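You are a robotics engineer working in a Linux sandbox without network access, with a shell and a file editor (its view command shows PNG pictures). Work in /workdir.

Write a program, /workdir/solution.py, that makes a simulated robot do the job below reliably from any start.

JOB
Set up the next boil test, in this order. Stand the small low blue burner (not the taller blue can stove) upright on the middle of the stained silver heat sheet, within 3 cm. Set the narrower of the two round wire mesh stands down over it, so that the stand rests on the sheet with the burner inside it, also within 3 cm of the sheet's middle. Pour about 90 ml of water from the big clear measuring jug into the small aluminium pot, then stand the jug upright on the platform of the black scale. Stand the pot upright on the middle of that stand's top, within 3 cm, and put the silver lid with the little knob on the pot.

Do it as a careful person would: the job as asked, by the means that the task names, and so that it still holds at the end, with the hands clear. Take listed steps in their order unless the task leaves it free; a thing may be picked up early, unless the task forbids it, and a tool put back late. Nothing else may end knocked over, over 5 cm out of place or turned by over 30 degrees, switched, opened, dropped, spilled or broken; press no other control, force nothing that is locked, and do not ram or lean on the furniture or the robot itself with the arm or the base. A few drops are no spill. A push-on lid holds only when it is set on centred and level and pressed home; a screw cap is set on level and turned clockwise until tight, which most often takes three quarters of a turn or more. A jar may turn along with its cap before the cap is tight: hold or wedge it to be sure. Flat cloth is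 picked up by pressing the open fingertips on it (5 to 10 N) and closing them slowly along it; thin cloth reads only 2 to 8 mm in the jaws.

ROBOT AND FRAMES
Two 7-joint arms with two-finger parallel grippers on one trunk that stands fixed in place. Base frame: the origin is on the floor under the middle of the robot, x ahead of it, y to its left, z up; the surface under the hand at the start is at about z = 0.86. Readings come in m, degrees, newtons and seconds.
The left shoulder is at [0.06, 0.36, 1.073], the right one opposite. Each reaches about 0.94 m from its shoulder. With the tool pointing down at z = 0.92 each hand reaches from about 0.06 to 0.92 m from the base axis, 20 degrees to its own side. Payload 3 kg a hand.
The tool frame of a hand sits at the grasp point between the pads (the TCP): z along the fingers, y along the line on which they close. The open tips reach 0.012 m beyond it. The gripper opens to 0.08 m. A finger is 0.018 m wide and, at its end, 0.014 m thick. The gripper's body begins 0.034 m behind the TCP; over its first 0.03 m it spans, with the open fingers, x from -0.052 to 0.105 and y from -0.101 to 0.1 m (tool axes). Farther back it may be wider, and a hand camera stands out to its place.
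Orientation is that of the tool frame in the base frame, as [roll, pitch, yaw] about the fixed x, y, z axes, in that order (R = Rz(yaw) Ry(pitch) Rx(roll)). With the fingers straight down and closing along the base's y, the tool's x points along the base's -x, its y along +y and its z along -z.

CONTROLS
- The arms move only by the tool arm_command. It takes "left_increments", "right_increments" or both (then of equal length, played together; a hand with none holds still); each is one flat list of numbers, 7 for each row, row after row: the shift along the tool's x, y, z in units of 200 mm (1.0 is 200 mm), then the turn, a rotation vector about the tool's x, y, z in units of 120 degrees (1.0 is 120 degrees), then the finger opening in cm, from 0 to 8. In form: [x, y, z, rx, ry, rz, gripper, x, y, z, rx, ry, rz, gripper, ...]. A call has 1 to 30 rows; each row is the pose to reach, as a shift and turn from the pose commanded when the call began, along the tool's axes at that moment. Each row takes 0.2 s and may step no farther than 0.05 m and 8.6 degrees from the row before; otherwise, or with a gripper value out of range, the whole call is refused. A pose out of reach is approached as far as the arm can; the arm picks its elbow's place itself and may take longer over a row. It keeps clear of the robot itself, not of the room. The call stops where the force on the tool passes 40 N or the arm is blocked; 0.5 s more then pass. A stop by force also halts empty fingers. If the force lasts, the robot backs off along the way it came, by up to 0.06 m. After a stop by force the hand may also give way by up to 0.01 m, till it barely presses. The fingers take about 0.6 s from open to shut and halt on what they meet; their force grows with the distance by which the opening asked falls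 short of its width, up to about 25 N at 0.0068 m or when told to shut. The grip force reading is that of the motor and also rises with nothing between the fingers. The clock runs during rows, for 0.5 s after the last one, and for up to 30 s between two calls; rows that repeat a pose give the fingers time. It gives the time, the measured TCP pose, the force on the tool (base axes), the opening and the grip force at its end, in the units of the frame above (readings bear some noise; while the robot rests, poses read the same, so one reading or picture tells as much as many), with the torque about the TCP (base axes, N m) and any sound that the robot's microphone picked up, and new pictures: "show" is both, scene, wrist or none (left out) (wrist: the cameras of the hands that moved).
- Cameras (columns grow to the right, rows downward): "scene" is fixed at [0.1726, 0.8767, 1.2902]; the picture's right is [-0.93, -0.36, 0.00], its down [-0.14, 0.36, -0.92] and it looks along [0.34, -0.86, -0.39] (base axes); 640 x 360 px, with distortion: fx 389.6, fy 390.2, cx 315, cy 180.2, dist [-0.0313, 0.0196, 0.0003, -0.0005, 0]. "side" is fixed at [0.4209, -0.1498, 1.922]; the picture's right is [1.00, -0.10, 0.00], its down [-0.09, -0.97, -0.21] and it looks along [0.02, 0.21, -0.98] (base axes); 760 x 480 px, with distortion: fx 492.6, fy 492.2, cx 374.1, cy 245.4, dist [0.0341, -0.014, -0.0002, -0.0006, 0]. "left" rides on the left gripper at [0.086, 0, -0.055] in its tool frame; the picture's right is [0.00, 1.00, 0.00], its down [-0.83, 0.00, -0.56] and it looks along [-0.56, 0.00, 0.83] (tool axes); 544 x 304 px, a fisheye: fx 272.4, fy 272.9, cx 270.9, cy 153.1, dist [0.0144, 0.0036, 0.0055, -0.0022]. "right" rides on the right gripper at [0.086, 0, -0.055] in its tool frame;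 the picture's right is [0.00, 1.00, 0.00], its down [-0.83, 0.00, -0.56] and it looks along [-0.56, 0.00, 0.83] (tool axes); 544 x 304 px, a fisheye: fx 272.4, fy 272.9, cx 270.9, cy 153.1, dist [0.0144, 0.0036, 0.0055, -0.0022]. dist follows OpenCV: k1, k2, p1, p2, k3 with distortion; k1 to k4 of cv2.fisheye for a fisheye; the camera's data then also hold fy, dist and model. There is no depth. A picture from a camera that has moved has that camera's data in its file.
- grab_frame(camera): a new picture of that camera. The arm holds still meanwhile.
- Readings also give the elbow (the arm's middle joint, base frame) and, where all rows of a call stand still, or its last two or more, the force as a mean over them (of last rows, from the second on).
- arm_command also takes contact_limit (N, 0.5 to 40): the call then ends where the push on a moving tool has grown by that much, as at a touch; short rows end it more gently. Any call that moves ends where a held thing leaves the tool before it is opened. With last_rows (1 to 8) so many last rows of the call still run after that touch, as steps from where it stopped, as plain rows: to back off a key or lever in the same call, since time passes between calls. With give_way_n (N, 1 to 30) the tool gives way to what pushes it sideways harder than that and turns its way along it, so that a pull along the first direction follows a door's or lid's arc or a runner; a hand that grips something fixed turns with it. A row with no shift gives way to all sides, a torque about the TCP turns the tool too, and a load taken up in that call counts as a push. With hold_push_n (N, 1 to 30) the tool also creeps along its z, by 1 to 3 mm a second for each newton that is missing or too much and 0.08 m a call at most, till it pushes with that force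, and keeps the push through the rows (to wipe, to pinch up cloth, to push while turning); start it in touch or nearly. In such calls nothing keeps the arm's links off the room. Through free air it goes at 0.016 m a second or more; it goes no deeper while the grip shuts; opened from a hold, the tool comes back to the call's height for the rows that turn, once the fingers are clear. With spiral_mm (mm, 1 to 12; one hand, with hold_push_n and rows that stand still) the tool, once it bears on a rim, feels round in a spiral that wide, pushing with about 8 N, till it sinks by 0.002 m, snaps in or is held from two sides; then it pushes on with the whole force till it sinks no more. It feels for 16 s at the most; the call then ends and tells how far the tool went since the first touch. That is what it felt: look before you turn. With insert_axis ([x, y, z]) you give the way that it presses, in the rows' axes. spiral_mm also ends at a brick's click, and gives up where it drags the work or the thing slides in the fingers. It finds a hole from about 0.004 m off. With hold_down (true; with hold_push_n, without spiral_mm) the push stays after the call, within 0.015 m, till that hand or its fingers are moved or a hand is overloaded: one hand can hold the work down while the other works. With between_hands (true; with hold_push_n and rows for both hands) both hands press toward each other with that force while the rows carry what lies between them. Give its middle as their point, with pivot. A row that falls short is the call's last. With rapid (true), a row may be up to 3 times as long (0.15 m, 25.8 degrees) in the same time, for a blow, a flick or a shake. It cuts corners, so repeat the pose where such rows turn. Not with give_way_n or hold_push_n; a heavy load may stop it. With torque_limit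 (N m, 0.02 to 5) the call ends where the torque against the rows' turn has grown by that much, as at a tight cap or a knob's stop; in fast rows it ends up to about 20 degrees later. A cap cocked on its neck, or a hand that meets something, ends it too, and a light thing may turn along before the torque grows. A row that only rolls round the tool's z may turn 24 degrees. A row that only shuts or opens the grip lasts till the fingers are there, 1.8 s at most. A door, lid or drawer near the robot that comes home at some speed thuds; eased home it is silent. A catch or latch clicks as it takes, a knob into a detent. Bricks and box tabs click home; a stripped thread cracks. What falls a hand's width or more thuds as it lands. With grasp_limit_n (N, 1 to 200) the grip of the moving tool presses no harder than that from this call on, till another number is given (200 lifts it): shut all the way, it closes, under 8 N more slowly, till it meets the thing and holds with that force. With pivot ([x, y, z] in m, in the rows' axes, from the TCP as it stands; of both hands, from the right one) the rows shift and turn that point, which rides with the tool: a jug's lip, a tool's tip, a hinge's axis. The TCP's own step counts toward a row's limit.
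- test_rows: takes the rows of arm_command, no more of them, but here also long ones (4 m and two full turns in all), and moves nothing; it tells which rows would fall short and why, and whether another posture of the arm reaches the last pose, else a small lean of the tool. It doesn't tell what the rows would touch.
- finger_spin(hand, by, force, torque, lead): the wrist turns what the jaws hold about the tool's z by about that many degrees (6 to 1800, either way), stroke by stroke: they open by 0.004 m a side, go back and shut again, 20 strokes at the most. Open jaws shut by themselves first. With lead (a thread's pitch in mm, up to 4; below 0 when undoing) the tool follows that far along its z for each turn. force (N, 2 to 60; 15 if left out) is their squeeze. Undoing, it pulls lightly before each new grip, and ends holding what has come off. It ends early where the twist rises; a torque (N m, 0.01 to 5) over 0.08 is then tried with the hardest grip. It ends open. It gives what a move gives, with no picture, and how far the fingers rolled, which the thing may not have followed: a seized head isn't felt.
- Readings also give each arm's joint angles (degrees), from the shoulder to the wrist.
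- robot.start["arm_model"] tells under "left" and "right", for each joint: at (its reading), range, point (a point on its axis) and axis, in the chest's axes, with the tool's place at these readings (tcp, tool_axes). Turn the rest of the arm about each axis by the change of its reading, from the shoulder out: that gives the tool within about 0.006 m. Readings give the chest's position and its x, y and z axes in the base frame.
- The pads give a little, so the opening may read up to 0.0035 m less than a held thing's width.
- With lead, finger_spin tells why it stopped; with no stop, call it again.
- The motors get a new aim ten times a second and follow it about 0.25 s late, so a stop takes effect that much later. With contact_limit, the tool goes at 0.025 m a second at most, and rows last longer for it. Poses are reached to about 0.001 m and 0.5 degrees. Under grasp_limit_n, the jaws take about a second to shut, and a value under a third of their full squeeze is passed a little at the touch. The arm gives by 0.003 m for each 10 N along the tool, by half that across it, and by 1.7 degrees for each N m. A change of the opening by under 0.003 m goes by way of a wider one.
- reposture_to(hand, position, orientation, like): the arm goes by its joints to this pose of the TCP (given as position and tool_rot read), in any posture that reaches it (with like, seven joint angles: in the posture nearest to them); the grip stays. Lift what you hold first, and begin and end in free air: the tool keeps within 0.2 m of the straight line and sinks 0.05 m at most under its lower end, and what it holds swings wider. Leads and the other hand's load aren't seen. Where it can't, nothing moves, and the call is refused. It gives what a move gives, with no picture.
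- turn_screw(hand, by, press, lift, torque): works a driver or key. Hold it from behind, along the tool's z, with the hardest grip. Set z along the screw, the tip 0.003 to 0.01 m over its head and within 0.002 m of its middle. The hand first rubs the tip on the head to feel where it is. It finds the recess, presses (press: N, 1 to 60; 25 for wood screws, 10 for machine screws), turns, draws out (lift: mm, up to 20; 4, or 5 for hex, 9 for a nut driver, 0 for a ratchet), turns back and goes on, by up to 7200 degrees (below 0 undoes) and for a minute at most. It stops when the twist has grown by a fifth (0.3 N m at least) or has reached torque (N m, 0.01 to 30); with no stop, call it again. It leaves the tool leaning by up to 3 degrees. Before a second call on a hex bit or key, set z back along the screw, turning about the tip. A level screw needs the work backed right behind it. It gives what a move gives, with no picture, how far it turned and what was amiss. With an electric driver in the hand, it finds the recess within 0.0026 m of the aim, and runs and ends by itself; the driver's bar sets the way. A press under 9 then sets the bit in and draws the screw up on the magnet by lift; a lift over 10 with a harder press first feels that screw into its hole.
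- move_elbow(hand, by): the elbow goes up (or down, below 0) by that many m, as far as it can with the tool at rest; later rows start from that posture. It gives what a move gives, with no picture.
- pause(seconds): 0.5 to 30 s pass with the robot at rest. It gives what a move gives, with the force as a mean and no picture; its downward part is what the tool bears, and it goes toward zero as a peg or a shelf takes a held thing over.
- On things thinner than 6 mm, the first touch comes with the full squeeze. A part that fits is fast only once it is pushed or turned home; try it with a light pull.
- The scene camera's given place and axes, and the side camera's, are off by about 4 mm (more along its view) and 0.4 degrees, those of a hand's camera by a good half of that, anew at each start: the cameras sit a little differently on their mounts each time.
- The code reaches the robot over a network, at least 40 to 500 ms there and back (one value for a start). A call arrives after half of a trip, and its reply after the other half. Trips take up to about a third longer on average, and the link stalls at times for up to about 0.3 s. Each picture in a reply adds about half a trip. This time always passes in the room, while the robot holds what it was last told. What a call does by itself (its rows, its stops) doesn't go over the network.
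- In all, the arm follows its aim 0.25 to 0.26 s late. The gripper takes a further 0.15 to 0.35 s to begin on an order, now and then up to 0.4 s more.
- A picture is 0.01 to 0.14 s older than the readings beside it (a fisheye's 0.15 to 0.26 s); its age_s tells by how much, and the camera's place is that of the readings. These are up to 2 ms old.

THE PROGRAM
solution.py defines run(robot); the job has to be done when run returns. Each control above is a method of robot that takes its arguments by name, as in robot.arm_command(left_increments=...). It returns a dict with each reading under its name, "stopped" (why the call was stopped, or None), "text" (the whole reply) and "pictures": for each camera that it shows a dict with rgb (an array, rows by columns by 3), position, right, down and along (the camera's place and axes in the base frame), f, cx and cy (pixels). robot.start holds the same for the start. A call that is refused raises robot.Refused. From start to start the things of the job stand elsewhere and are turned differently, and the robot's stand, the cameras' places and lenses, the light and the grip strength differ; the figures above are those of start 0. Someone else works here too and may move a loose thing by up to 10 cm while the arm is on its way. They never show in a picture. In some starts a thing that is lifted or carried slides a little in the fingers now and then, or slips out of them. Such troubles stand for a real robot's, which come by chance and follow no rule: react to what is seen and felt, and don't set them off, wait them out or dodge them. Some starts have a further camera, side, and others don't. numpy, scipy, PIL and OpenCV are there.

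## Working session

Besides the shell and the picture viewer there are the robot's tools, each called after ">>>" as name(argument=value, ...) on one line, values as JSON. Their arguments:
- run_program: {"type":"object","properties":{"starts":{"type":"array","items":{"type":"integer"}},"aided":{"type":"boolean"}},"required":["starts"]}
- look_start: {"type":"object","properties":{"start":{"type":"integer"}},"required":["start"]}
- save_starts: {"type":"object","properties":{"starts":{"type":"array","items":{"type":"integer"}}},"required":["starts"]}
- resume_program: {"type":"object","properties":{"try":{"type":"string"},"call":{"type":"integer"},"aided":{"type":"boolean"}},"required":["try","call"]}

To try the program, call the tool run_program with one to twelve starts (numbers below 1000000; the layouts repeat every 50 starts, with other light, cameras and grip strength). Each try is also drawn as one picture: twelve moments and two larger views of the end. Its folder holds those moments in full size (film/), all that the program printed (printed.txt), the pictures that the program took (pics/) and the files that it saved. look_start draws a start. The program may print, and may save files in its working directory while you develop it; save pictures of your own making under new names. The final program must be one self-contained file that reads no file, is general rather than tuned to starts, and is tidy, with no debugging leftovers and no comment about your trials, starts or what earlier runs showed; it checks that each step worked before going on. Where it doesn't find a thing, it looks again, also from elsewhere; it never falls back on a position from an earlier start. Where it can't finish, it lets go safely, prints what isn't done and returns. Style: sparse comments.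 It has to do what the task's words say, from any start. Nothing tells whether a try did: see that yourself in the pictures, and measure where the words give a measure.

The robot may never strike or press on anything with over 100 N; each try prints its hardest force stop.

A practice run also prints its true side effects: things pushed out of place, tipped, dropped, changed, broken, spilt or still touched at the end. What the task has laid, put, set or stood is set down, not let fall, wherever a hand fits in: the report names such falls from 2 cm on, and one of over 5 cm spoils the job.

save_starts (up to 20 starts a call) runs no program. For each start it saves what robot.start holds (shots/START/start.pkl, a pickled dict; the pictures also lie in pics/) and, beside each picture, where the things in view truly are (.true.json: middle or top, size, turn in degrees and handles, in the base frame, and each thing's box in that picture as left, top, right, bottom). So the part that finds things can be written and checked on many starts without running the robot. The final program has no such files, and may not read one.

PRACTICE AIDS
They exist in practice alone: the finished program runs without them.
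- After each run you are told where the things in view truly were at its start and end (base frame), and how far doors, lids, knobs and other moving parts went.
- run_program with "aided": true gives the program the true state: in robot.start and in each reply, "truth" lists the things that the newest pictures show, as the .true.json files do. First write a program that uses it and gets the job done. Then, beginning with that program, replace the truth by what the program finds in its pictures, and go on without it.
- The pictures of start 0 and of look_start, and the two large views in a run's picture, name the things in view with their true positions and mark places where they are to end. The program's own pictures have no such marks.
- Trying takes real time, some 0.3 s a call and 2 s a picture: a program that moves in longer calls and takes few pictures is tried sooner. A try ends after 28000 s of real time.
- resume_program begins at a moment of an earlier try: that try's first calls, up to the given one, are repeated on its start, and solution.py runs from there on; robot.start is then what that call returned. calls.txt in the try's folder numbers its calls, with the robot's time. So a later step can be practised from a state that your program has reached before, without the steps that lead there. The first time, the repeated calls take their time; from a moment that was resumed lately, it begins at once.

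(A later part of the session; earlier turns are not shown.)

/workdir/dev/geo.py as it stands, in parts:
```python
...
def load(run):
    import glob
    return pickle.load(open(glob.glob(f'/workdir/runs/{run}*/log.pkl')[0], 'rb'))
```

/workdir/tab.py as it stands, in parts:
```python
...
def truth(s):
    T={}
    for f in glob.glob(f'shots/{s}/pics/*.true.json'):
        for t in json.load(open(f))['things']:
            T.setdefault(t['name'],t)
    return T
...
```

```bash
cd /workdir; ls; ls dev runs; cat dev/base.py; cat dev/geo.py; cat dev/mont.py; cat tab.py
```

```text
dev
m.png
m2.png
pics
runs
shots
solution.py
start0
t2.py
tab.py
dev:
base.py
e1.py
e2.py
e3.py
e4.py
e5.py
e6.py
e7.py
e8.py
geo.py
mont.py

runs:
003_start0
004_start0
005_start0
006_start0
007_start0
008_start2
009_start0
010_start0
011_start0
011_start1
011_start2
import pickle, json, time
import numpy as np
import cv2
from scipy.spatial.transform import Rotation as Rot

UP = np.array([0, 0, 1.0])
def unit(v):
    v = np.asarray(v, float); return v / np.linalg.norm(v)
def rot(axis, deg):
    return Rot.from_rotvec(unit(axis) * np.radians(deg)).as_matrix()
def down(yaw=0, pitch=0):
    """fingers down; yaw turns about z; pitch>0 swings the fingers forward"""
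    return rot(UP, yaw) @ rot([0, 1, 0], -pitch) @ np.diag([-1.0, 1, -1])

class Rig:
    def __init__(s, robot):
        s.r = robot; s.last = robot.start; s.grip = {'left': 8.0, 'right': 8.0}; s.log = []
        s.truth = {}
        s.note(robot.start)
        s.cmd = {h: s.pose(h) for h in ('left', 'right')}
    def note(s, rep):
        if 'left_position' in rep: s.last = rep
        t = rep.get('truth')
        if t:
            if isinstance(t, dict): t = t.get('things', [])
            for x in t: s.truth[x['name']] = x
        return rep
    def pose(s, h):
        return np.array(s.last[h + '_position']), Rot.from_euler('xyz', s.last[h + '_tool_rot'], degrees=True).as_matrix()
    def rows(s, h, poses, grip):
        p0, R0 = s.cmd[h]; out = []
        for p, R in poses:
            out += list(R0.T @ (p - p0) / 0.2) + list(Rot.from_matrix(R0.T @ R).as_rotvec(degrees=True) / 120) + [grip]
        return [float(v) for v in out]
    def move(s, h, p=None, R=None, grip=None, step=0.04, turn=7.5, hold=0, **kw):
        if grip is not None: s.grip[h] = grip
        p0, R0 = s.cmd[h]
        p = p0 if p is None else np.array(p, float); R = R0 if R is None else R
        while True:
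            p0, R0 = s.cmd[h]
            rv = Rot.from_matrix(R0.T @ R).as_rotvec()
            n = max(1, int(np.ceil(max(np.linalg.norm(p - p0) / step, np.degrees(np.linalg.norm(rv)) / turn))))
            poses = [(p0 + (p - p0) * k / n, R0 @ Rot.from_rotvec(rv * k / n).as_matrix()) for k in range(1, n + 1)]
            poses += [poses[-1]] * hold
            rep = s.note(s.r.arm_command(**{h + '_increments': s.rows(h, poses[:30], s.grip[h])}, **kw))
            s.cmd[h] = poses[:30][-1]
            if rep['stopped']: print('STOP', h, rep['stopped']); s.cmd[h] = s.pose(h)
            if n <= 30 or rep['stopped']: return rep
    def snap(s, cam, tag=''):
        rep = s.note(s.r.grab_frame(camera=cam))
        pic = rep['pictures'][cam]
        s.log.append(dict(tag=tag, cam=cam, pic=pic, state={k: v for k, v in s.last.items() if k not in ('pictures', 'text')}, truth=dict(s.truth)))
        return pic
    def save(s):
        pickle.dump(s.log, open('log.pkl', 'wb'))
    def aim(s, h, target, dist, yaw=0, pitch=0):
        R = down(yaw, pitch)
        cam = np.array(target) - dist * (R @ unit([-0.56, 0, 0.83]))
        return s.move(h, cam - R @ [0.086, 0, -0.055], R)
import numpy as np, cv2, pickle
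def project(pic, P):
    P = np.asarray(P, float) - pic['position']
    x, y, z = P @ pic['right'], P @ pic['down'], P @ pic['along']
    k = pic['dist']
    if pic['model'] == 'fisheye':
        r = np.hypot(x, y) + 1e-12; t = np.arctan2(r, z); t2 = t * t
        s = t * (1 + t2 * (k[0] + t2 * (k[1] + t2 * (k[2] + t2 * k[3])))) / r
        u, v = x * s, y * s
    else:
        x, y = x / z, y / z; r2 = x * x + y * y
        s = 1 + r2 * (k[0] + r2 * (k[1] + r2 * k[4]))
        u = x * s + 2 * k[2] * x * y + k[3] * (r2 + 2 * x * x); v = y * s + k[2] * (r2 + 2 * y * y) + 2 * k[3] * x * y
    return np.stack([pic['cx'] + pic['f'] * u, pic['cy'] + pic['fy'] * v], -1)
def rays(pic, uv):
    uv = np.asarray(uv, float)
    u = (uv[..., 0] - pic['cx']) / pic['f']; v = (uv[..., 1] - pic['cy']) / pic['fy']; k = pic['dist']
    if pic['model'] == 'fisheye':
        rd = np.hypot(u, v) + 1e-12; t = rd.copy()
        for _ in range(6):
            t2 = t * t; t = rd / (1 + t2 * (k[0] + t2 * (k[1] + t2 * (k[2] + t2 * k[3]))))
        x, y, z = u / rd * np.sin(t), v / rd * np.sin(t), np.cos(t)
    else:
        x, y = u.copy(), v.copy()
        for _ in range(6):
            r2 = x * x + y * y; s = 1 + r2 * (k[0] + r2 * (k[1] + r2 * k[4])); x, y = u / s, v / s
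        z = np.ones_like(x)
    d = x[..., None] * pic['right'] + y[..., None] * pic['down'] + z[..., None] * pic['along']
    return d / np.linalg.norm(d, axis=-1, keepdims=True)
def onplane(pic, uv, z):
    d = rays(pic, uv); return pic['position'] + d * ((z - pic['position'][2]) / d[..., 2])[..., None]
def plane_img(pic, origin, ex, ey, half, res, img=None):
    a = np.arange(-half[0], half[0] + 1e-9, res); b = np.arange(-half[1], half[1] + 1e-9, res)
    P = np.asarray(origin) + a[None, :, None] * np.asarray(ex, float) + b[:, None, None] * np.asarray(ey, float)
    uv = project(pic, P).astype(np.float32)
    return cv2.remap(pic['rgb'] if img is None else img, uv[..., 0], uv[..., 1], cv2.INTER_CUBIC)
def grid(im, half, res, step=0.01):
    im = np.ascontiguousarray(im[..., ::-1]); h, w = im.shape[:2]
    for k in range(-int(half[0] / step), int(half[0] / step) + 1):
        for j in range(-int(half[1] / step), int(half[1] / step) + 1):
            x = int(round((k * step + half[0]) / res)); y = int(round((j * step + half[1]) / res))
            cv2.circle(im, (x, y), 1, (0, 255, 0) if k % 5 or j % 5 else (0, 255, 255), -1)
    return im
def load(run):
    import glob
    return pickle.load(open(glob.glob(f'/workdir/runs/{run}*/log.pkl')[0], 'rb'))
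import sys,pickle,cv2,numpy as np
def mont(ims,cols,out,scale=1):
    h=max(i.shape[0] for i in ims); w=max(i.shape[1] for i in ims)
    ims=[cv2.copyMakeBorder(i,0,h-i.shape[0],0,w-i.shape[1],0) for i in ims]
    while len(ims)%cols: ims.append(np.zeros_like(ims[0]))
    m=np.vstack([np.hstack(ims[i:i+cols]) for i in range(0,len(ims),cols)])
    if scale!=1: m=cv2.resize(m,None,fx=scale,fy=scale,interpolation=cv2.INTER_CUBIC)
    cv2.imwrite(out,m)
if __name__=='__main__':
    L=pickle.load(open(sys.argv[1]+'/log.pkl','rb'))
    idx=eval(sys.argv[2]); cols=int(sys.argv[3]); sc=float(sys.argv[4]) if len(sys.argv)>4 else 1
    ims=[]
    for i in idx:
        if i>=len(L): break
        im=L[i]['pic']['rgb'][...,::-1].copy(); cv2.putText(im,f"{i} {L[i]['tag']}",(3,12),0,0.4,(0,255,255),1); ims.append(im)
    mont(ims,cols,'/workdir/m.png',sc)
import json,glob,pickle,numpy as np
def truth(s):
    T={}
    for f in glob.glob(f'shots/{s}/pics/*.true.json'):
        for t in json.load(open(f))['things']:
            T.setdefault(t['name'],t)
    return T
if __name__=='__main__':
    names=set()
    for s in range(40):
        T=truth(s); names|=set(T)
    print(names)
    for n in ['small blue burner','aluminium heat sheet','small mesh pot stand','water jug','aluminium pot','aluminium pot lid','scale platform']:
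        print(n)
        for s in range(40):
            t=truth(s).get(n)
            if t: print(' ',s,t.get('centre',t.get('top')),t.get('size'),t.get('yaw'),t.get('tilt'),t.get('foot_top_z'),t.get('handles',''))
```

```bash
cd /workdir; cat dev/e7.py; echo ------; cat dev/e6.py
```

```text
def jugframe(g):
    t = g.truth['water jug']
    c = np.array(t['centre']); h = np.array(t['handles'][0]); u = unit((h - c) * [1, 1, 0])
    a = c - 0.0135 * u; a[2] = 0.86
    return a, u
def err(g, h):
    p, R = g.pose(h); q, S = g.cmd[h]
    return ((p - q) * 1000).round(1).tolist(), Rot.from_matrix(R @ S.T).as_rotvec(degrees=True).round(2).tolist()
def run(robot):
    t0 = time.time()
    g = Rig(robot)
    for p, step in (([0.5, 0.3, 1.0], 0.04), ([0.4, 0.2, 1.1], 0.04), ([0.5, 0.3, 1.0], 0.015), ([0.5, 0.3, 0.98], 0.005), ([0.5, 0.303, 0.98], 0.005), ([0.5, 0.302, 0.98], 0.005), ([0.38, 0.3, 1.1], 0.03)):
        g.move('left', p, step=step); e0 = err(g, 'left')
        g.note(robot.pause(seconds=0.5)); e1 = err(g, 'left')
        g.note(robot.pause(seconds=1.5)); print(e0, e1, err(g, 'left'))
    print('wall', time.time() - t0)
    rep = robot.grab_frame(camera='side'); print(rep.keys(), rep['text'][:300]); g.note(rep)
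    print('wall', time.time() - t0)
    a, u = jugframe(g)
    R = down(-90, 0); p = a + 0.079 * u + 0.116 * UP
    g.move('right', [p[0], p[1], 1.1], R, grip=7)
    g.move('right', p + [0, 0, 0.05], R, grip=7)
    g.move('right', p, R, step=0.02, contact_limit=5)
    g.move('right', grip=0, hold=5)
    g.move('right', p + [0, 0, 0.06], step=0.01)
    print('wall', time.time() - t0)
    g.note(robot.pause(seconds=30)); print(g.last['right_mean force'], g.last['right_opening'])
    print('wall', time.time() - t0)
    P = np.array([0.624, 0.058, 0.92])
    def pose(th):
        Q = rot([1, 0, 0], th)
        lip = np.array([0, -0.0725, 0.145]); tcp = np.array([0, 0.079, 0.116])
        base = (Q @ (np.array([0, -0.048, 0]) - lip))[2]
        L = P + [0, 0.012, 0]; L[2] = max(0.937, 0.912 - base)
        return L + Q @ (tcp - lip), rot([1, 0, 0], th - 2.5) @ down(0)
    g.move('right', *pose(2.5), step=0.02, turn=4)
    for th in (15, 30, 45, 55): g.move('right', *pose(th), step=0.015, turn=2.5)
    g.aim('left', P - [0, 0, 0.01], 0.32, -20, 14)
    g.note(robot.pause(seconds=20)); print(g.last['right_mean force'], g.last['right_joint angles'])
    for th in (60, 63, 66, 68, 70, 72, 74):
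        g.move('right', *pose(th), step=0.005, turn=0.5)
        g.snap('left', 'flow %d' % th)
        g.note(robot.pause(seconds=3)); f0 = g.last['right_mean force']
        g.note(robot.pause(seconds=15))
        g.snap('left', 'th %d' % th); g.snap('right', 'th %d' % th)
        t = g.truth['water jug']
        print(th, f0, g.last['right_mean force'], g.last['right_tool_rot'], t, g.truth['aluminium pot'], g.last['right_joint angles'], 'wall', time.time() - t0)
        if g.last['right_mean force'][2] > -3.7: break
    g.snap('scene')
    for th in (60, 45, 30, 15, 2.5): g.move('right', *pose(th), step=0.015, turn=2.5)
    g.note(robot.pause(seconds=30)); print(g.last['right_mean force'], g.last['right_opening'])
    g.save()
------
def T(g, n):
    g.snap('side', n)
    t = g.truth[n]
    print('  ', n, t['centre'], 'tilt', t.get('tilt'), 'yaw', t['yaw'], t['foot_top_z'], {k: v for k, v in t.items() if k not in ('centre', 'tilt', 'yaw', 'handles', 'name', 'box', 'size', 'foot_top_z')})
    return np.array(t['centre'])
def st(g, tag, h='left'):
    print(tag, 't', g.last['time'], 'tcp', g.last[h + '_position'], g.last[h + '_tool_rot'], 'open', g.last[h + '_opening'], g.last[h + '_finger_force'], 'F', g.last.get(h + '_mean force'), g.last[h + '_joint angles'])
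def carry(g, n, src, zs, yaw0, dst, zd, yaw1, op, rel, lift=0.07, force=200):
    h = 'left'
    g.move(h, [src[0], src[1], 1.03], down(yaw0), grip=op); g.snap(h, n + ' high')
    g.move(h, [src[0], src[1], zs + 0.055], down(yaw0), hold=1); g.snap(h, n + ' above')
    g.move(h, [src[0], src[1], zs], down(yaw0), step=0.01, contact_limit=4); st(g, n + ' down')
    g.move(h, grip=0, hold=6, grasp_limit_n=force); st(g, n + ' shut'); g.snap(h, n + ' shut')
    g.move(h, [src[0], src[1], zs + lift], step=0.015)
    g.note(g.r.pause(seconds=10)); st(g, n + ' up'); g.snap(h, n + ' up'); T(g, n)
    g.move(h, [dst[0], dst[1], zs + lift], down(yaw1), step=0.025, turn=5); g.snap(h, n + ' over')
    g.move(h, [dst[0], dst[1], zd + 0.03], down(yaw1), step=0.01, hold=2); g.snap(h, n + ' over2'); T(g, n)
    g.move(h, [dst[0], dst[1], zd - 0.004], down(yaw1), step=0.004, contact_limit=2); st(g, n + ' set'); T(g, n)
    g.move(h, grip=rel, hold=4); g.snap(h, n + ' open')
    g.move(h, g.pose(h)[0] + [0, 0, 0.06], step=0.015); g.snap(h, n + ' after'); T(g, n)
    g.move(h, g.pose(h)[0] * [1, 1, 0] + [0, 0, 1.05])
def run(robot):
    g = Rig(robot)
    g.move('right', [0.42, -0.4, 1.18])
    pot = T(g, 'aluminium pot') - [0.005, 0, 0]
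    P = np.array([0.625, 0.06])
    carry(g, 'aluminium pot', pot, 0.905, 50, P, 0.905, 50, 8, 8, 0.03, 12)
    C = np.array([0.684, 0.179])
    carry(g, 'small blue burner', T(g, 'small blue burner'), 0.878, 28, C, 0.88, 28, 7.5, 6, 0.07, 12)
    carry(g, 'small mesh pot stand', T(g, 'small mesh pot stand'), 0.898, -62, C, 0.898, -62, 7, 7, 0.04, 8)
    T(g, 'small blue burner')
    g.move('left', [0.4, 0.35, 1.1], down())
    g.save()
```

View /workdir/start0/pics/000_side.png

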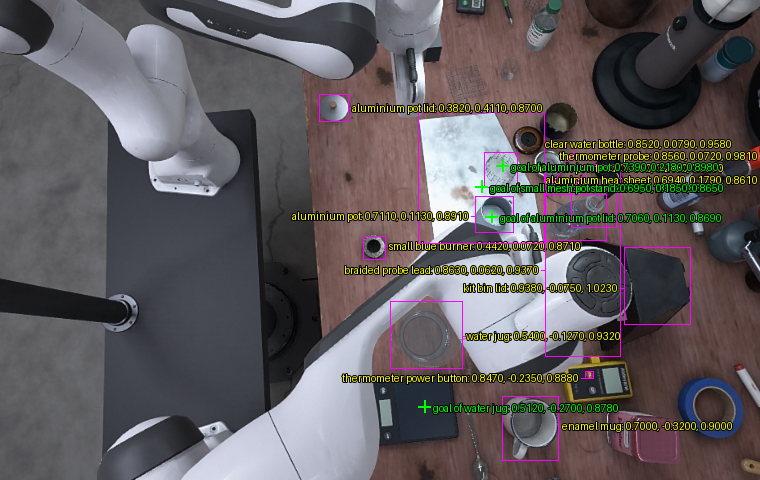

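View /workdir/start0/pics/000_scene.png

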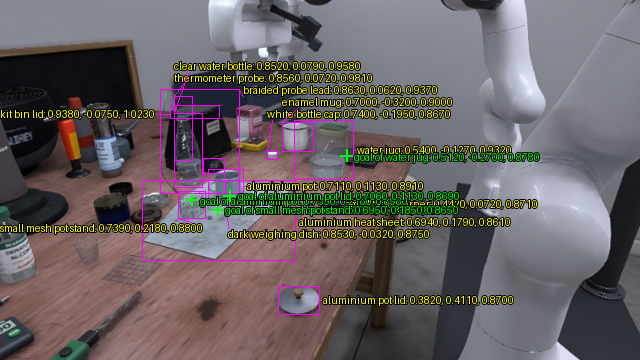

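```bash
cd /workdir; python3 - <<'E'
import pickle
for r in ('003_start0','009_start0','010_start0','004_start0'):
    L=pickle.load(open(f'runs/{r}/log.pkl','rb'))
    print(r,[(i,l['tag'],l['cam']) for i,l in enumerate(L)])
E
python3 dev/mont.py runs/003_start0 "range(12)" 3 1
```

```text
003_start0 [(0, 'aluminium pot lid', 'left'), (1, 'aluminium pot lid', 'left'), (2, 'aluminium pot lid', 'left'), (3, 'small blue burner', 'left'), (4, 'small blue burner', 'left'), (5, 'small blue burner', 'left'), (6, 'small mesh pot stand', 'left'), (7, 'small mesh pot stand', 'left'), (8, 'small mesh pot stand', 'left'), (9, 'aluminium pot', 'left'), (10, 'aluminium pot', 'left'), (11, 'aluminium pot', 'left'), (12, 'jug', 'right'), (13, 'jug', 'right'), (14, 'jug', 'right'), (15, 'jug', 'right'), (16, 'jug', 'right')]
009_start0 [(0, 'aluminium pot', 'side'), (1, 'aluminium pot high', 'left'), (2, 'aluminium pot above', 'left'), (3, 'aluminium pot shut', 'left'), (4, 'aluminium pot up', 'left'), (5, 'aluminium pot', 'side'), (6, 'aluminium pot over', 'left'), (7, 'aluminium pot over2', 'left'), (8, 'aluminium pot', 'side'), (9, 'aluminium pot', 'side'), (10, 'aluminium pot open', 'left'), (11, 'aluminium pot after', 'left'), (12, 'aluminium pot', 'side'), (13, 'small blue burner', 'side'), (14, 'small blue burner high', 'left'), (15, 'small blue burner above', 'left'), (16, 'small blue burner shut', 'left'), (17, 'small blue burner up', 'left'), (18, 'small blue burner', 'side'), (19, 'small blue burner over', 'left'), (20, 'small blue burner over2', 'left'), (21, 'small blue burner', 'side'), (22, 'small blue burner', 'side'), (23, 'small blue burner open', 'left'), (24, 'small blue burner after', 'left'), (25, 'small blue burner', 'side'), (26, 'small mesh pot stand', 'side'),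 (27, 'small mesh pot stand high', 'left'), (28, 'small mesh pot stand above', 'left'), (29, 'small mesh pot stand shut', 'left'), (30, 'small mesh pot stand up', 'left'), (31, 'small mesh pot stand', 'side'), (32, 'small mesh pot stand over', 'left'), (33, 'small mesh pot stand over2', 'left'), (34, 'small mesh pot stand', 'side'), (35, 'small mesh pot stand', 'side'), (36, 'small mesh pot stand open', 'left'), (37, 'small mesh pot stand after', 'left'), (38, 'small mesh pot stand', 'side'), (39, 'small blue burner', 'side')]
010_start0 [(0, 'flow 60', 'left'), (1, 'th 60', 'left'), (2, 'th 60', 'right'), (3, 'flow 63', 'left'), (4, 'th 63', 'left'), (5, 'th 63', 'right'), (6, '', 'scene')]
004_start0 [(0, 'jug', 'right'), (1, 'jug', 'right'), (2, 'jug', 'right'), (3, 'jug', 'right'), (4, 'jug', 'right'), (5, 'jug', 'right'), (6, 'jug', 'right'), (7, 'jug', 'right'), (8, 'jug', 'right')]
```

View /workdir/m.png

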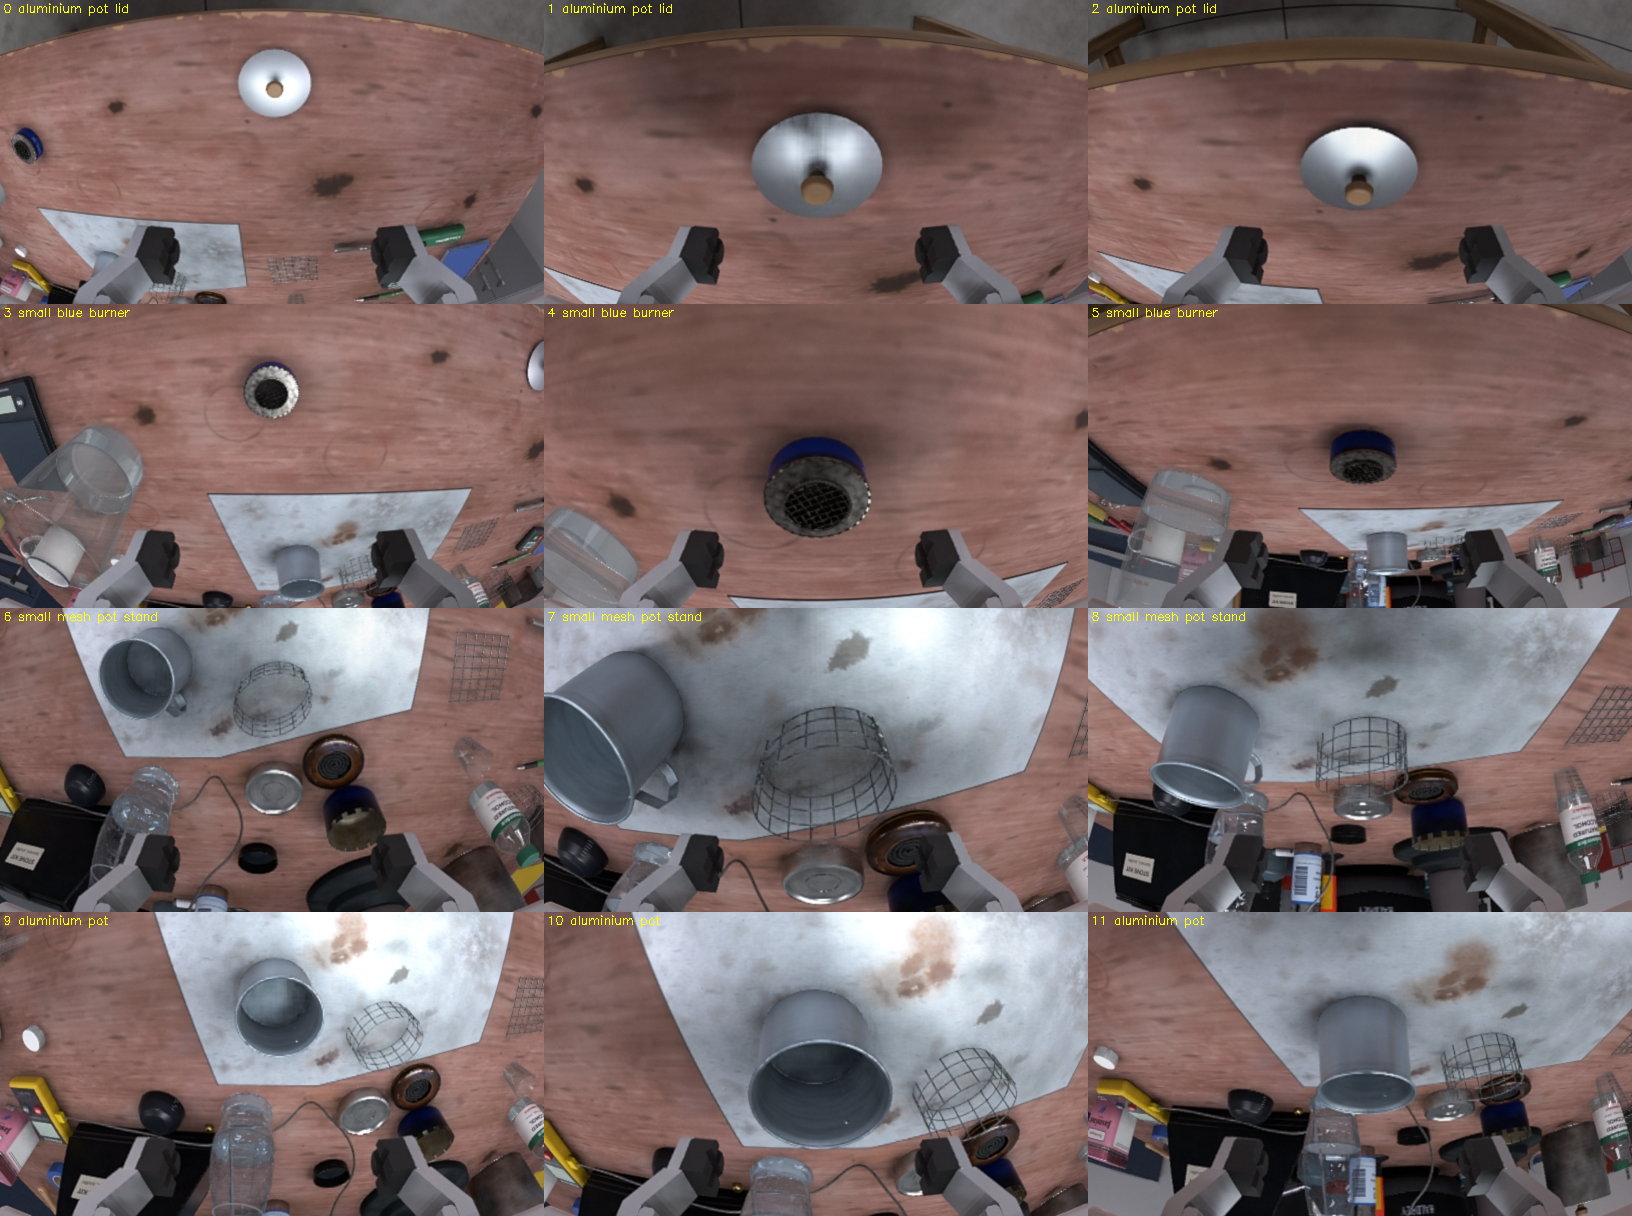

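```bash
cd /workdir; python3 - <<'E'
import pickle,numpy as np
from tab import truth
S=pickle.load(open('shots/0/start.pkl','rb'))
for h in ('left','right'):
    m=S['arm_model'][h]
    print(h,{k:v for k,v in m.items() if k!='joints'})
    for j in m.get('joints',[]): print('  ',j)
T=truth(0)
for n in ['small blue burner','aluminium heat sheet','small mesh pot stand','water jug','aluminium pot','aluminium pot lid','scale platform']: print({k:v for k,v in T.get(n,{}).items() if k!='box'})
for s in range(40):
    T=truth(s); S=pickle.load(open(f'shots/{s}/start.pkl','rb'))
    c=lambda n: np.array(T[n]['centre'][:2]) if n in T else np.array([np.nan]*2)
    j=T['water jug']; u=np.array(j['handles'][0][:2])-j['centre'][:2]; u/=np.linalg.norm(u); a=c('water jug')-0.0135*u
    d=lambda p,q: round(float(np.linalg.norm(p-q)),3)
    print(s,'sh',(c('aluminium heat sheet')-[.694,.179]).round(3),'az',round(np.degrees(np.arctan2(u[1],u[0]))),'jug',a.round(2),'j-b',d(a,c('small blue burner')),'j-l',d(a,c('aluminium pot lid')),'b-l',d(c('small blue burner'),c('aluminium pot lid')),np.round(S['left_position'],2),np.round(S['right_position'],2),'side' in S['pictures'])
E
```

```text
left {'at': [3.47, -19.44, 5.47, 119.3, 1.84, 80.07, 8.3], 'range': [[-164.0, 164.0], [-99.0, 99.0], [-164.0, 164.0], [6.0, 174.0], [-164.0, 164.0], [-33.0, 179.0], [-209.0, 119.0]], 'point': [[0.06, 0.36, 0.0], [0.06, 0.36, 0.0], [-0.045, 0.3664, 0.298], [0.0319, 0.3538, 0.3253], [0.4198, 0.2944, 0.3403], [0.4198, 0.2944, 0.3403], [0.5069, 0.2817, 0.2332]], 'axis': [[0.0, 0.0, -1.0], [0.0606, 0.9982, 0.0], [0.3322, -0.0202, -0.943], [0.1501, 0.9882, 0.0317], [-0.9746, 0.1425, 0.1726], [0.1447, 0.9895, 0.0], [0.0001, 0.0, 1.0]], 'slides': [False, False, False, False, False, False, False], 'tcp': [0.5069, 0.2817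, 0.1332], 'tool_axes': [[-1.0, 0.0003, 0.0001], [0.0003, 1.0, 0.0], [-0.0001, 0.0, -1.0]]}
right {'at': [19.9, 14.9, 4.39, 86.8, -1.15, 78.33, 24.39], 'range': [[-164.0, 164.0], [-99.0, 99.0], [-164.0, 164.0], [6.0, 174.0], [-164.0, 164.0], [-33.0, 179.0], [-209.0, 119.0]], 'point': [[0.06, -0.36, 0.0], [0.06, -0.36, 0.0], [0.1364, -0.3323, 0.3054], [0.209, -0.2993, 0.2842], [0.5674, -0.1387, 0.2874], [0.5674, -0.1387, 0.2874], [0.6476, -0.1024, 0.1804]], 'axis': [[0.0, 0.0, 1.0], [-0.3404, 0.9403, 0.0], [0.2418, 0.0876, 0.9664], [-0.409, 0.9123, 0.0197], [0.892, 0.4043, -0.202], [-0.4128, 0.9108, 0.0], [0.0002, 0.0001, -1.0]], 'slides': [False, False, False, False, False, False, False], 'tcp': [0.6476, -0.1024, 0.0804], 'tool_axes': [[-1.0, 0.0001, -0.0002], [0.0001, 1.0, 0.0001], [0.0002, 0.0001, -1.0]]}
{'name': 'small blue burner', 'centre': [0.442, 0.072, 0.871], 'size': [0.049, 0.049, 0.022], 'yaw': -154.0, 'tilt': 0, 'foot_top_z': [0.86, 0.882]}
{'name': 'aluminium heat sheet', 'centre': [0.694, 0.179, 0.861], 'size': [0.371, 0.238, 0.002], 'yaw': -90.0, 'tilt': 0, 'foot_top_z': [0.86, 0.862]}
{'name': 'small mesh pot stand', 'centre': [0.739, 0.218, 0.88], 'size': [0.071, 0.056, 0.037], 'yaw': -62.0, 'tilt': 0, 'foot_top_z': [0.862, 0.898]}
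{'name': 'water jug', 'centre': [0.54, -0.127, 0.932], 'size': [0.173, 0.12, 0.145], 'yaw': 0.0, 'tilt': 0, 'foot_top_z': [0.86, 1.005], 'handles': [[0.62, -0.126, 0.94]]}
{'name': 'aluminium pot', 'centre': [0.711, 0.113, 0.891], 'size': [0.068, 0.078, 0.059], 'yaw': -90.0, 'tilt': 0, 'foot_top_z': [0.862, 0.92]}
{'name': 'aluminium pot lid', 'centre': [0.382, 0.411, 0.87], 'size': [0.067, 0.067, 0.021], 'yaw': 106.0, 'tilt': 0, 'foot_top_z': [0.86, 0.881]}
{'name': 'scale platform', 'top': [0.512, -0.27, 0.878], 'size': [0.104, 0.104], 'yaw': -90.0}
0 sh [0. 0.] az 1 jug [ 0.53 -0.13] j-b 0.216 j-l 0.557 b-l 0.344 [0.51 0.28 1.21] [ 0.65 -0.1   1.15] True
1 sh [0.05 0.  ] az 63 jug [ 0.45 -0.03] j-b 0.195 j-l 0.353 b-l 0.158 [0.45 0.28 1.24] [ 0.63 -0.2   1.25] True
2 sh [0. 0.] az 10 jug [ 0.41 -0.03] j-b 0.387 j-l 0.178 b-l 0.21 [0.53 0.41 1.24] [ 0.63 -0.18  1.18] True
3 sh [0. 0.] az -64 jug [ 0.4  -0.08] j-b 0.185 j-l 0.555 b-l 0.37 [0.4  0.32 1.18] [ 0.58 -0.15  1.25] True
4 sh [0.05 0.  ] az 128 jug [ 0.5  -0.02] j-b 0.351 j-l 0.469 b-l 0.119 [0.58 0.35 1.21] [ 0.53 -0.06  1.19] True
5 sh [-0.05  0.05] az 59 jug [ 0.4  -0.04] j-b 0.262 j-l 0.44 b-l 0.245 [0.39 0.33 1.23] [ 0.48 -0.04  1.17] True
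6 sh [ 0.    -0.049] az 2 jug [ 0.45 -0.14] j-b 0.267 j-l 0.432 b-l 0.186 [0.44 0.29 1.25] [ 0.54 -0.16  1.15] True
7 sh [ 0.05 -0.05] az 55 jug [ 0.46 -0.12] j-b 0.228 j-l 0.539 b-l 0.333 [0.43 0.29 1.22] [ 0.64 -0.19  1.2 ] True
8 sh [0.   0.05] az -57 jug [0.4 0.1] j-b 0.208 j-l 0.295 b-l 0.135 [0.45 0.35 1.16] [ 0.56 -0.04  1.25] True
9 sh [-0.05 -0.05] az -59 jug [ 0.38 -0.13] j-b 0.189 j-l 0.571 b-l 0.385 [0.61 0.26 1.15] [ 0.55 -0.13  1.18] True
10 sh [-0.05  0.  ] az -95 jug [ 0.43 -0.09] j-b 0.193 j-l 0.192 b-l 0.155 [0.59 0.29 1.18] [ 0.59 -0.18  1.24] True
11 sh [0.    0.051] az 5 jug [ 0.42 -0.08] j-b 0.184 j-l 0.338 b-l 0.155 [0.48 0.37 1.24] [ 0.63 -0.07  1.18] True
12 sh [0. 0.] az 70 jug [ 0.39 -0.09] j-b 0.383 j-l 0.233 b-l 0.182 [0.55 0.38 1.2 ] [ 0.58 -0.19  1.16] True
13 sh [ 0.   -0.05] az 119 jug [ 0.44 -0.09] j-b 0.39 j-l 0.476 b-l 0.095 [0.48 0.25 1.22] [ 0.62 -0.21  1.22] True
14 sh [0.05  0.051] az -174 jug [ 0.54 -0.07] j-b 0.378 j-l 0.547 b-l 0.168 [0.49 0.42 1.22] [ 0.48 -0.04  1.23] True
15 sh [0.    0.001] az 18 jug [ 0.43 -0.11] j-b 0.403 j-l 0.202 b-l 0.206 [0.56 0.39 1.15] [ 0.56 -0.11  1.16] True
16 sh [0. 0.] az -92 jug [ 0.47 -0.06] j-b 0.343 j-l 0.145 b-l 0.211 [0.54 0.38 1.21] [ 0.54 -0.1   1.15] True
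17 sh [ 0.05  -0.049] az -49 jug [ 0.5  -0.03] j-b 0.237 j-l 0.338 b-l 0.101 [0.5  0.29 1.24] [ 0.61 -0.13  1.16] True
18 sh [0.05 0.  ] az 177 jug [ 0.53 -0.11] j-b 0.24 j-l 0.327 b-l 0.119 [0.55 0.32 1.16] [ 0.59 -0.11  1.2 ] True
19 sh [ 0.   -0.05] az -18 jug [ 0.38 -0.15] j-b 0.207 j-l 0.246 b-l 0.109 [0.55 0.28 1.24] [ 0.5  -0.14  1.16] True
20 sh [-0.05  0.  ] az -160 jug [ 0.4 -0.1] j-b 0.173 j-l 0.318 b-l 0.145 [0.57 0.4  1.18] [ 0.67 -0.14  1.17] True
21 sh [0.   0.05] az -94 jug [0.42 0.1 ] j-b 0.187 j-l 0.309 b-l 0.197 [0.49 0.38 1.24] [ 0.62 -0.1   1.21] True
22 sh [-0.1 -0.1] az -81 jug [ 0.36 -0.06] j-b 0.216 j-l 0.283 b-l 0.177 [0.64 0.25 1.21] [ 0.61 -0.22  1.15] True
23 sh [-0.05   0.051] az -107 jug [0.38 0.06] j-b 0.204 j-l 0.411 b-l 0.212 [0.44 0.37 1.23] [ 0.48 -0.08  1.24] True
24 sh [-0.05  0.  ] az 2 jug [ 0.38 -0.04] j-b 0.257 j-l 0.329 b-l 0.185 [0.54 0.36 1.18] [ 0.63 -0.13  1.17] True
25 sh [0.05 0.05] az -166 jug [ 0.58 -0.06] j-b 0.179 j-l 0.432 b-l 0.253 [0.45 0.32 1.21] [ 0.62 -0.1   1.18] True
26 sh [-0.05  0.  ] az -72 jug [0.35 0.05] j-b 0.271 j-l 0.43 b-l 0.236 [0.43 0.29 1.18] [ 0.56 -0.07  1.25] True
27 sh [0.   0.05] az -175 jug [ 0.47 -0.01] j-b 0.15 j-l 0.468 b-l 0.324 [0.44 0.31 1.19] [ 0.62 -0.09  1.22] True
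28 sh [0.05  0.051] az 17 jug [ 0.46 -0.01] j-b 0.135 j-l 0.268 b-l 0.139 [0.47 0.26 1.2 ] [ 0.56 -0.09  1.19] True
29 sh [ 0.  -0.1] az -30 jug [ 0.38 -0.15] j-b 0.267 j-l 0.424 b-l 0.169 [0.52 0.23 1.2 ] [ 0.57 -0.21  1.24] True
30 sh [0.   0.05] az -45 jug [ 0.39 -0.03] j-b 0.155 j-l 0.404 b-l 0.275 [0.55 0.39 1.23] [ 0.59 -0.07  1.25] True
31 sh [-0.05  0.  ] az 166 jug [ 0.35 -0.12] j-b 0.495 j-l 0.287 b-l 0.209 [0.5  0.29 1.16] [ 0.48 -0.08  1.21] True
32 sh [0.    0.001] az -171 jug [0.42 0.03] j-b 0.151 j-l 0.432 b-l 0.323 [0.45 0.34 1.2 ] [ 0.33 -0.05  1.17] True
33 sh [0. 0.] az -168 jug [ 0.43 -0.09] j-b 0.372 j-l 0.184 b-l 0.242 [0.55 0.3  1.25] [ 0.52 -0.18  1.18] True
34 sh [-0.05   0.001] az 72 jug [ 0.33 -0.02] j-b 0.148 j-l 0.25 b-l 0.171 [0.49 0.31 1.2 ] [ 0.53 -0.17  1.16] True
35 sh [0.05 0.05] az 98 jug [0.54 0.06] j-b 0.147 j-l 0.224 b-l 0.088 [0.46 0.28 1.25] [ 0.61 -0.09  1.18] True
36 sh [ 0.   -0.05] az -152 jug [ 0.41 -0.02] j-b 0.313 j-l 0.169 b-l 0.146 [0.63 0.29 1.25] [ 0.57 -0.19  1.17] True
37 sh [0.    0.051] az -5 jug [ 0.39 -0.07] j-b 0.215 j-l 0.616 b-l 0.418 [0.48 0.35 1.16] [ 0.48 -0.1   1.26] True
38 sh [0.    0.001] az 101 jug [ 0.41 -0.1 ] j-b 0.351 j-l 0.229 b-l 0.184 [0.44 0.28 1.21] [ 0.58 -0.12  1.21] True
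39 sh [0. 0.] az 180 jug [ 0.49 -0.05] j-b 0.173 j-l 0.507 b-l 0.407 [0.54 0.34 1.2 ] [ 0.66 -0.22  1.16] True
```

```bash
cd /workdir; python3 dev/mont.py runs/009_start0 "[2,3,4,7,10,11,15,16,24,28,29,33]" 3 1; python3 - <<'E'
import pickle
S=pickle.load(open('/workdir/shots/0/start.pkl','rb'))
print(S['text'][:1500])
E
tail -5 runs/010_start0/calls.txt | cut -c1-300
```

```text
time: 0.0
left_position: [0.5071, 0.2816, 1.2062]
left_tool_rot: [-180.0, 0.0, 180.0]
left_wrist_force: [0.7, 0.7, 0.6]
left_moment: [-0.02, -0.01, -0.01]
left_opening: 0.0803
left_finger_force: 0.0
left_joint angles: [3.5, -19.4, 5.5, 119.3, 1.8, 80.1, 8.3]
left_elbow: [0.0311, 0.3532, 1.3979]
right_position: [0.6477, -0.1026, 1.1534]
right_tool_rot: [180.0, 0.0, -180.0]
right_wrist_force: [0.3, 0.0, 0.1]
right_moment: [0.02, -0.01, 0.01]
right_opening: 0.08
right_finger_force: 0.1
right_joint angles: [19.9, 14.9, 4.4, 86.8, -1.2, 78.3, 24.4]
right_elbow: [0.207, -0.2993, 1.3596]
chest position: [-0.0001, 0.0001, 1.073]
chest axes: [[1.0, -0.0002, 0.0], [0.0002, 1.0, 0.0], [0.0, 0.0, 1.0]]
128 286.9 s arm_command
129 288.1 s arm_command
130 289.2 s arm_command
131 290.2 s arm_command
132 321.1 s pause
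```

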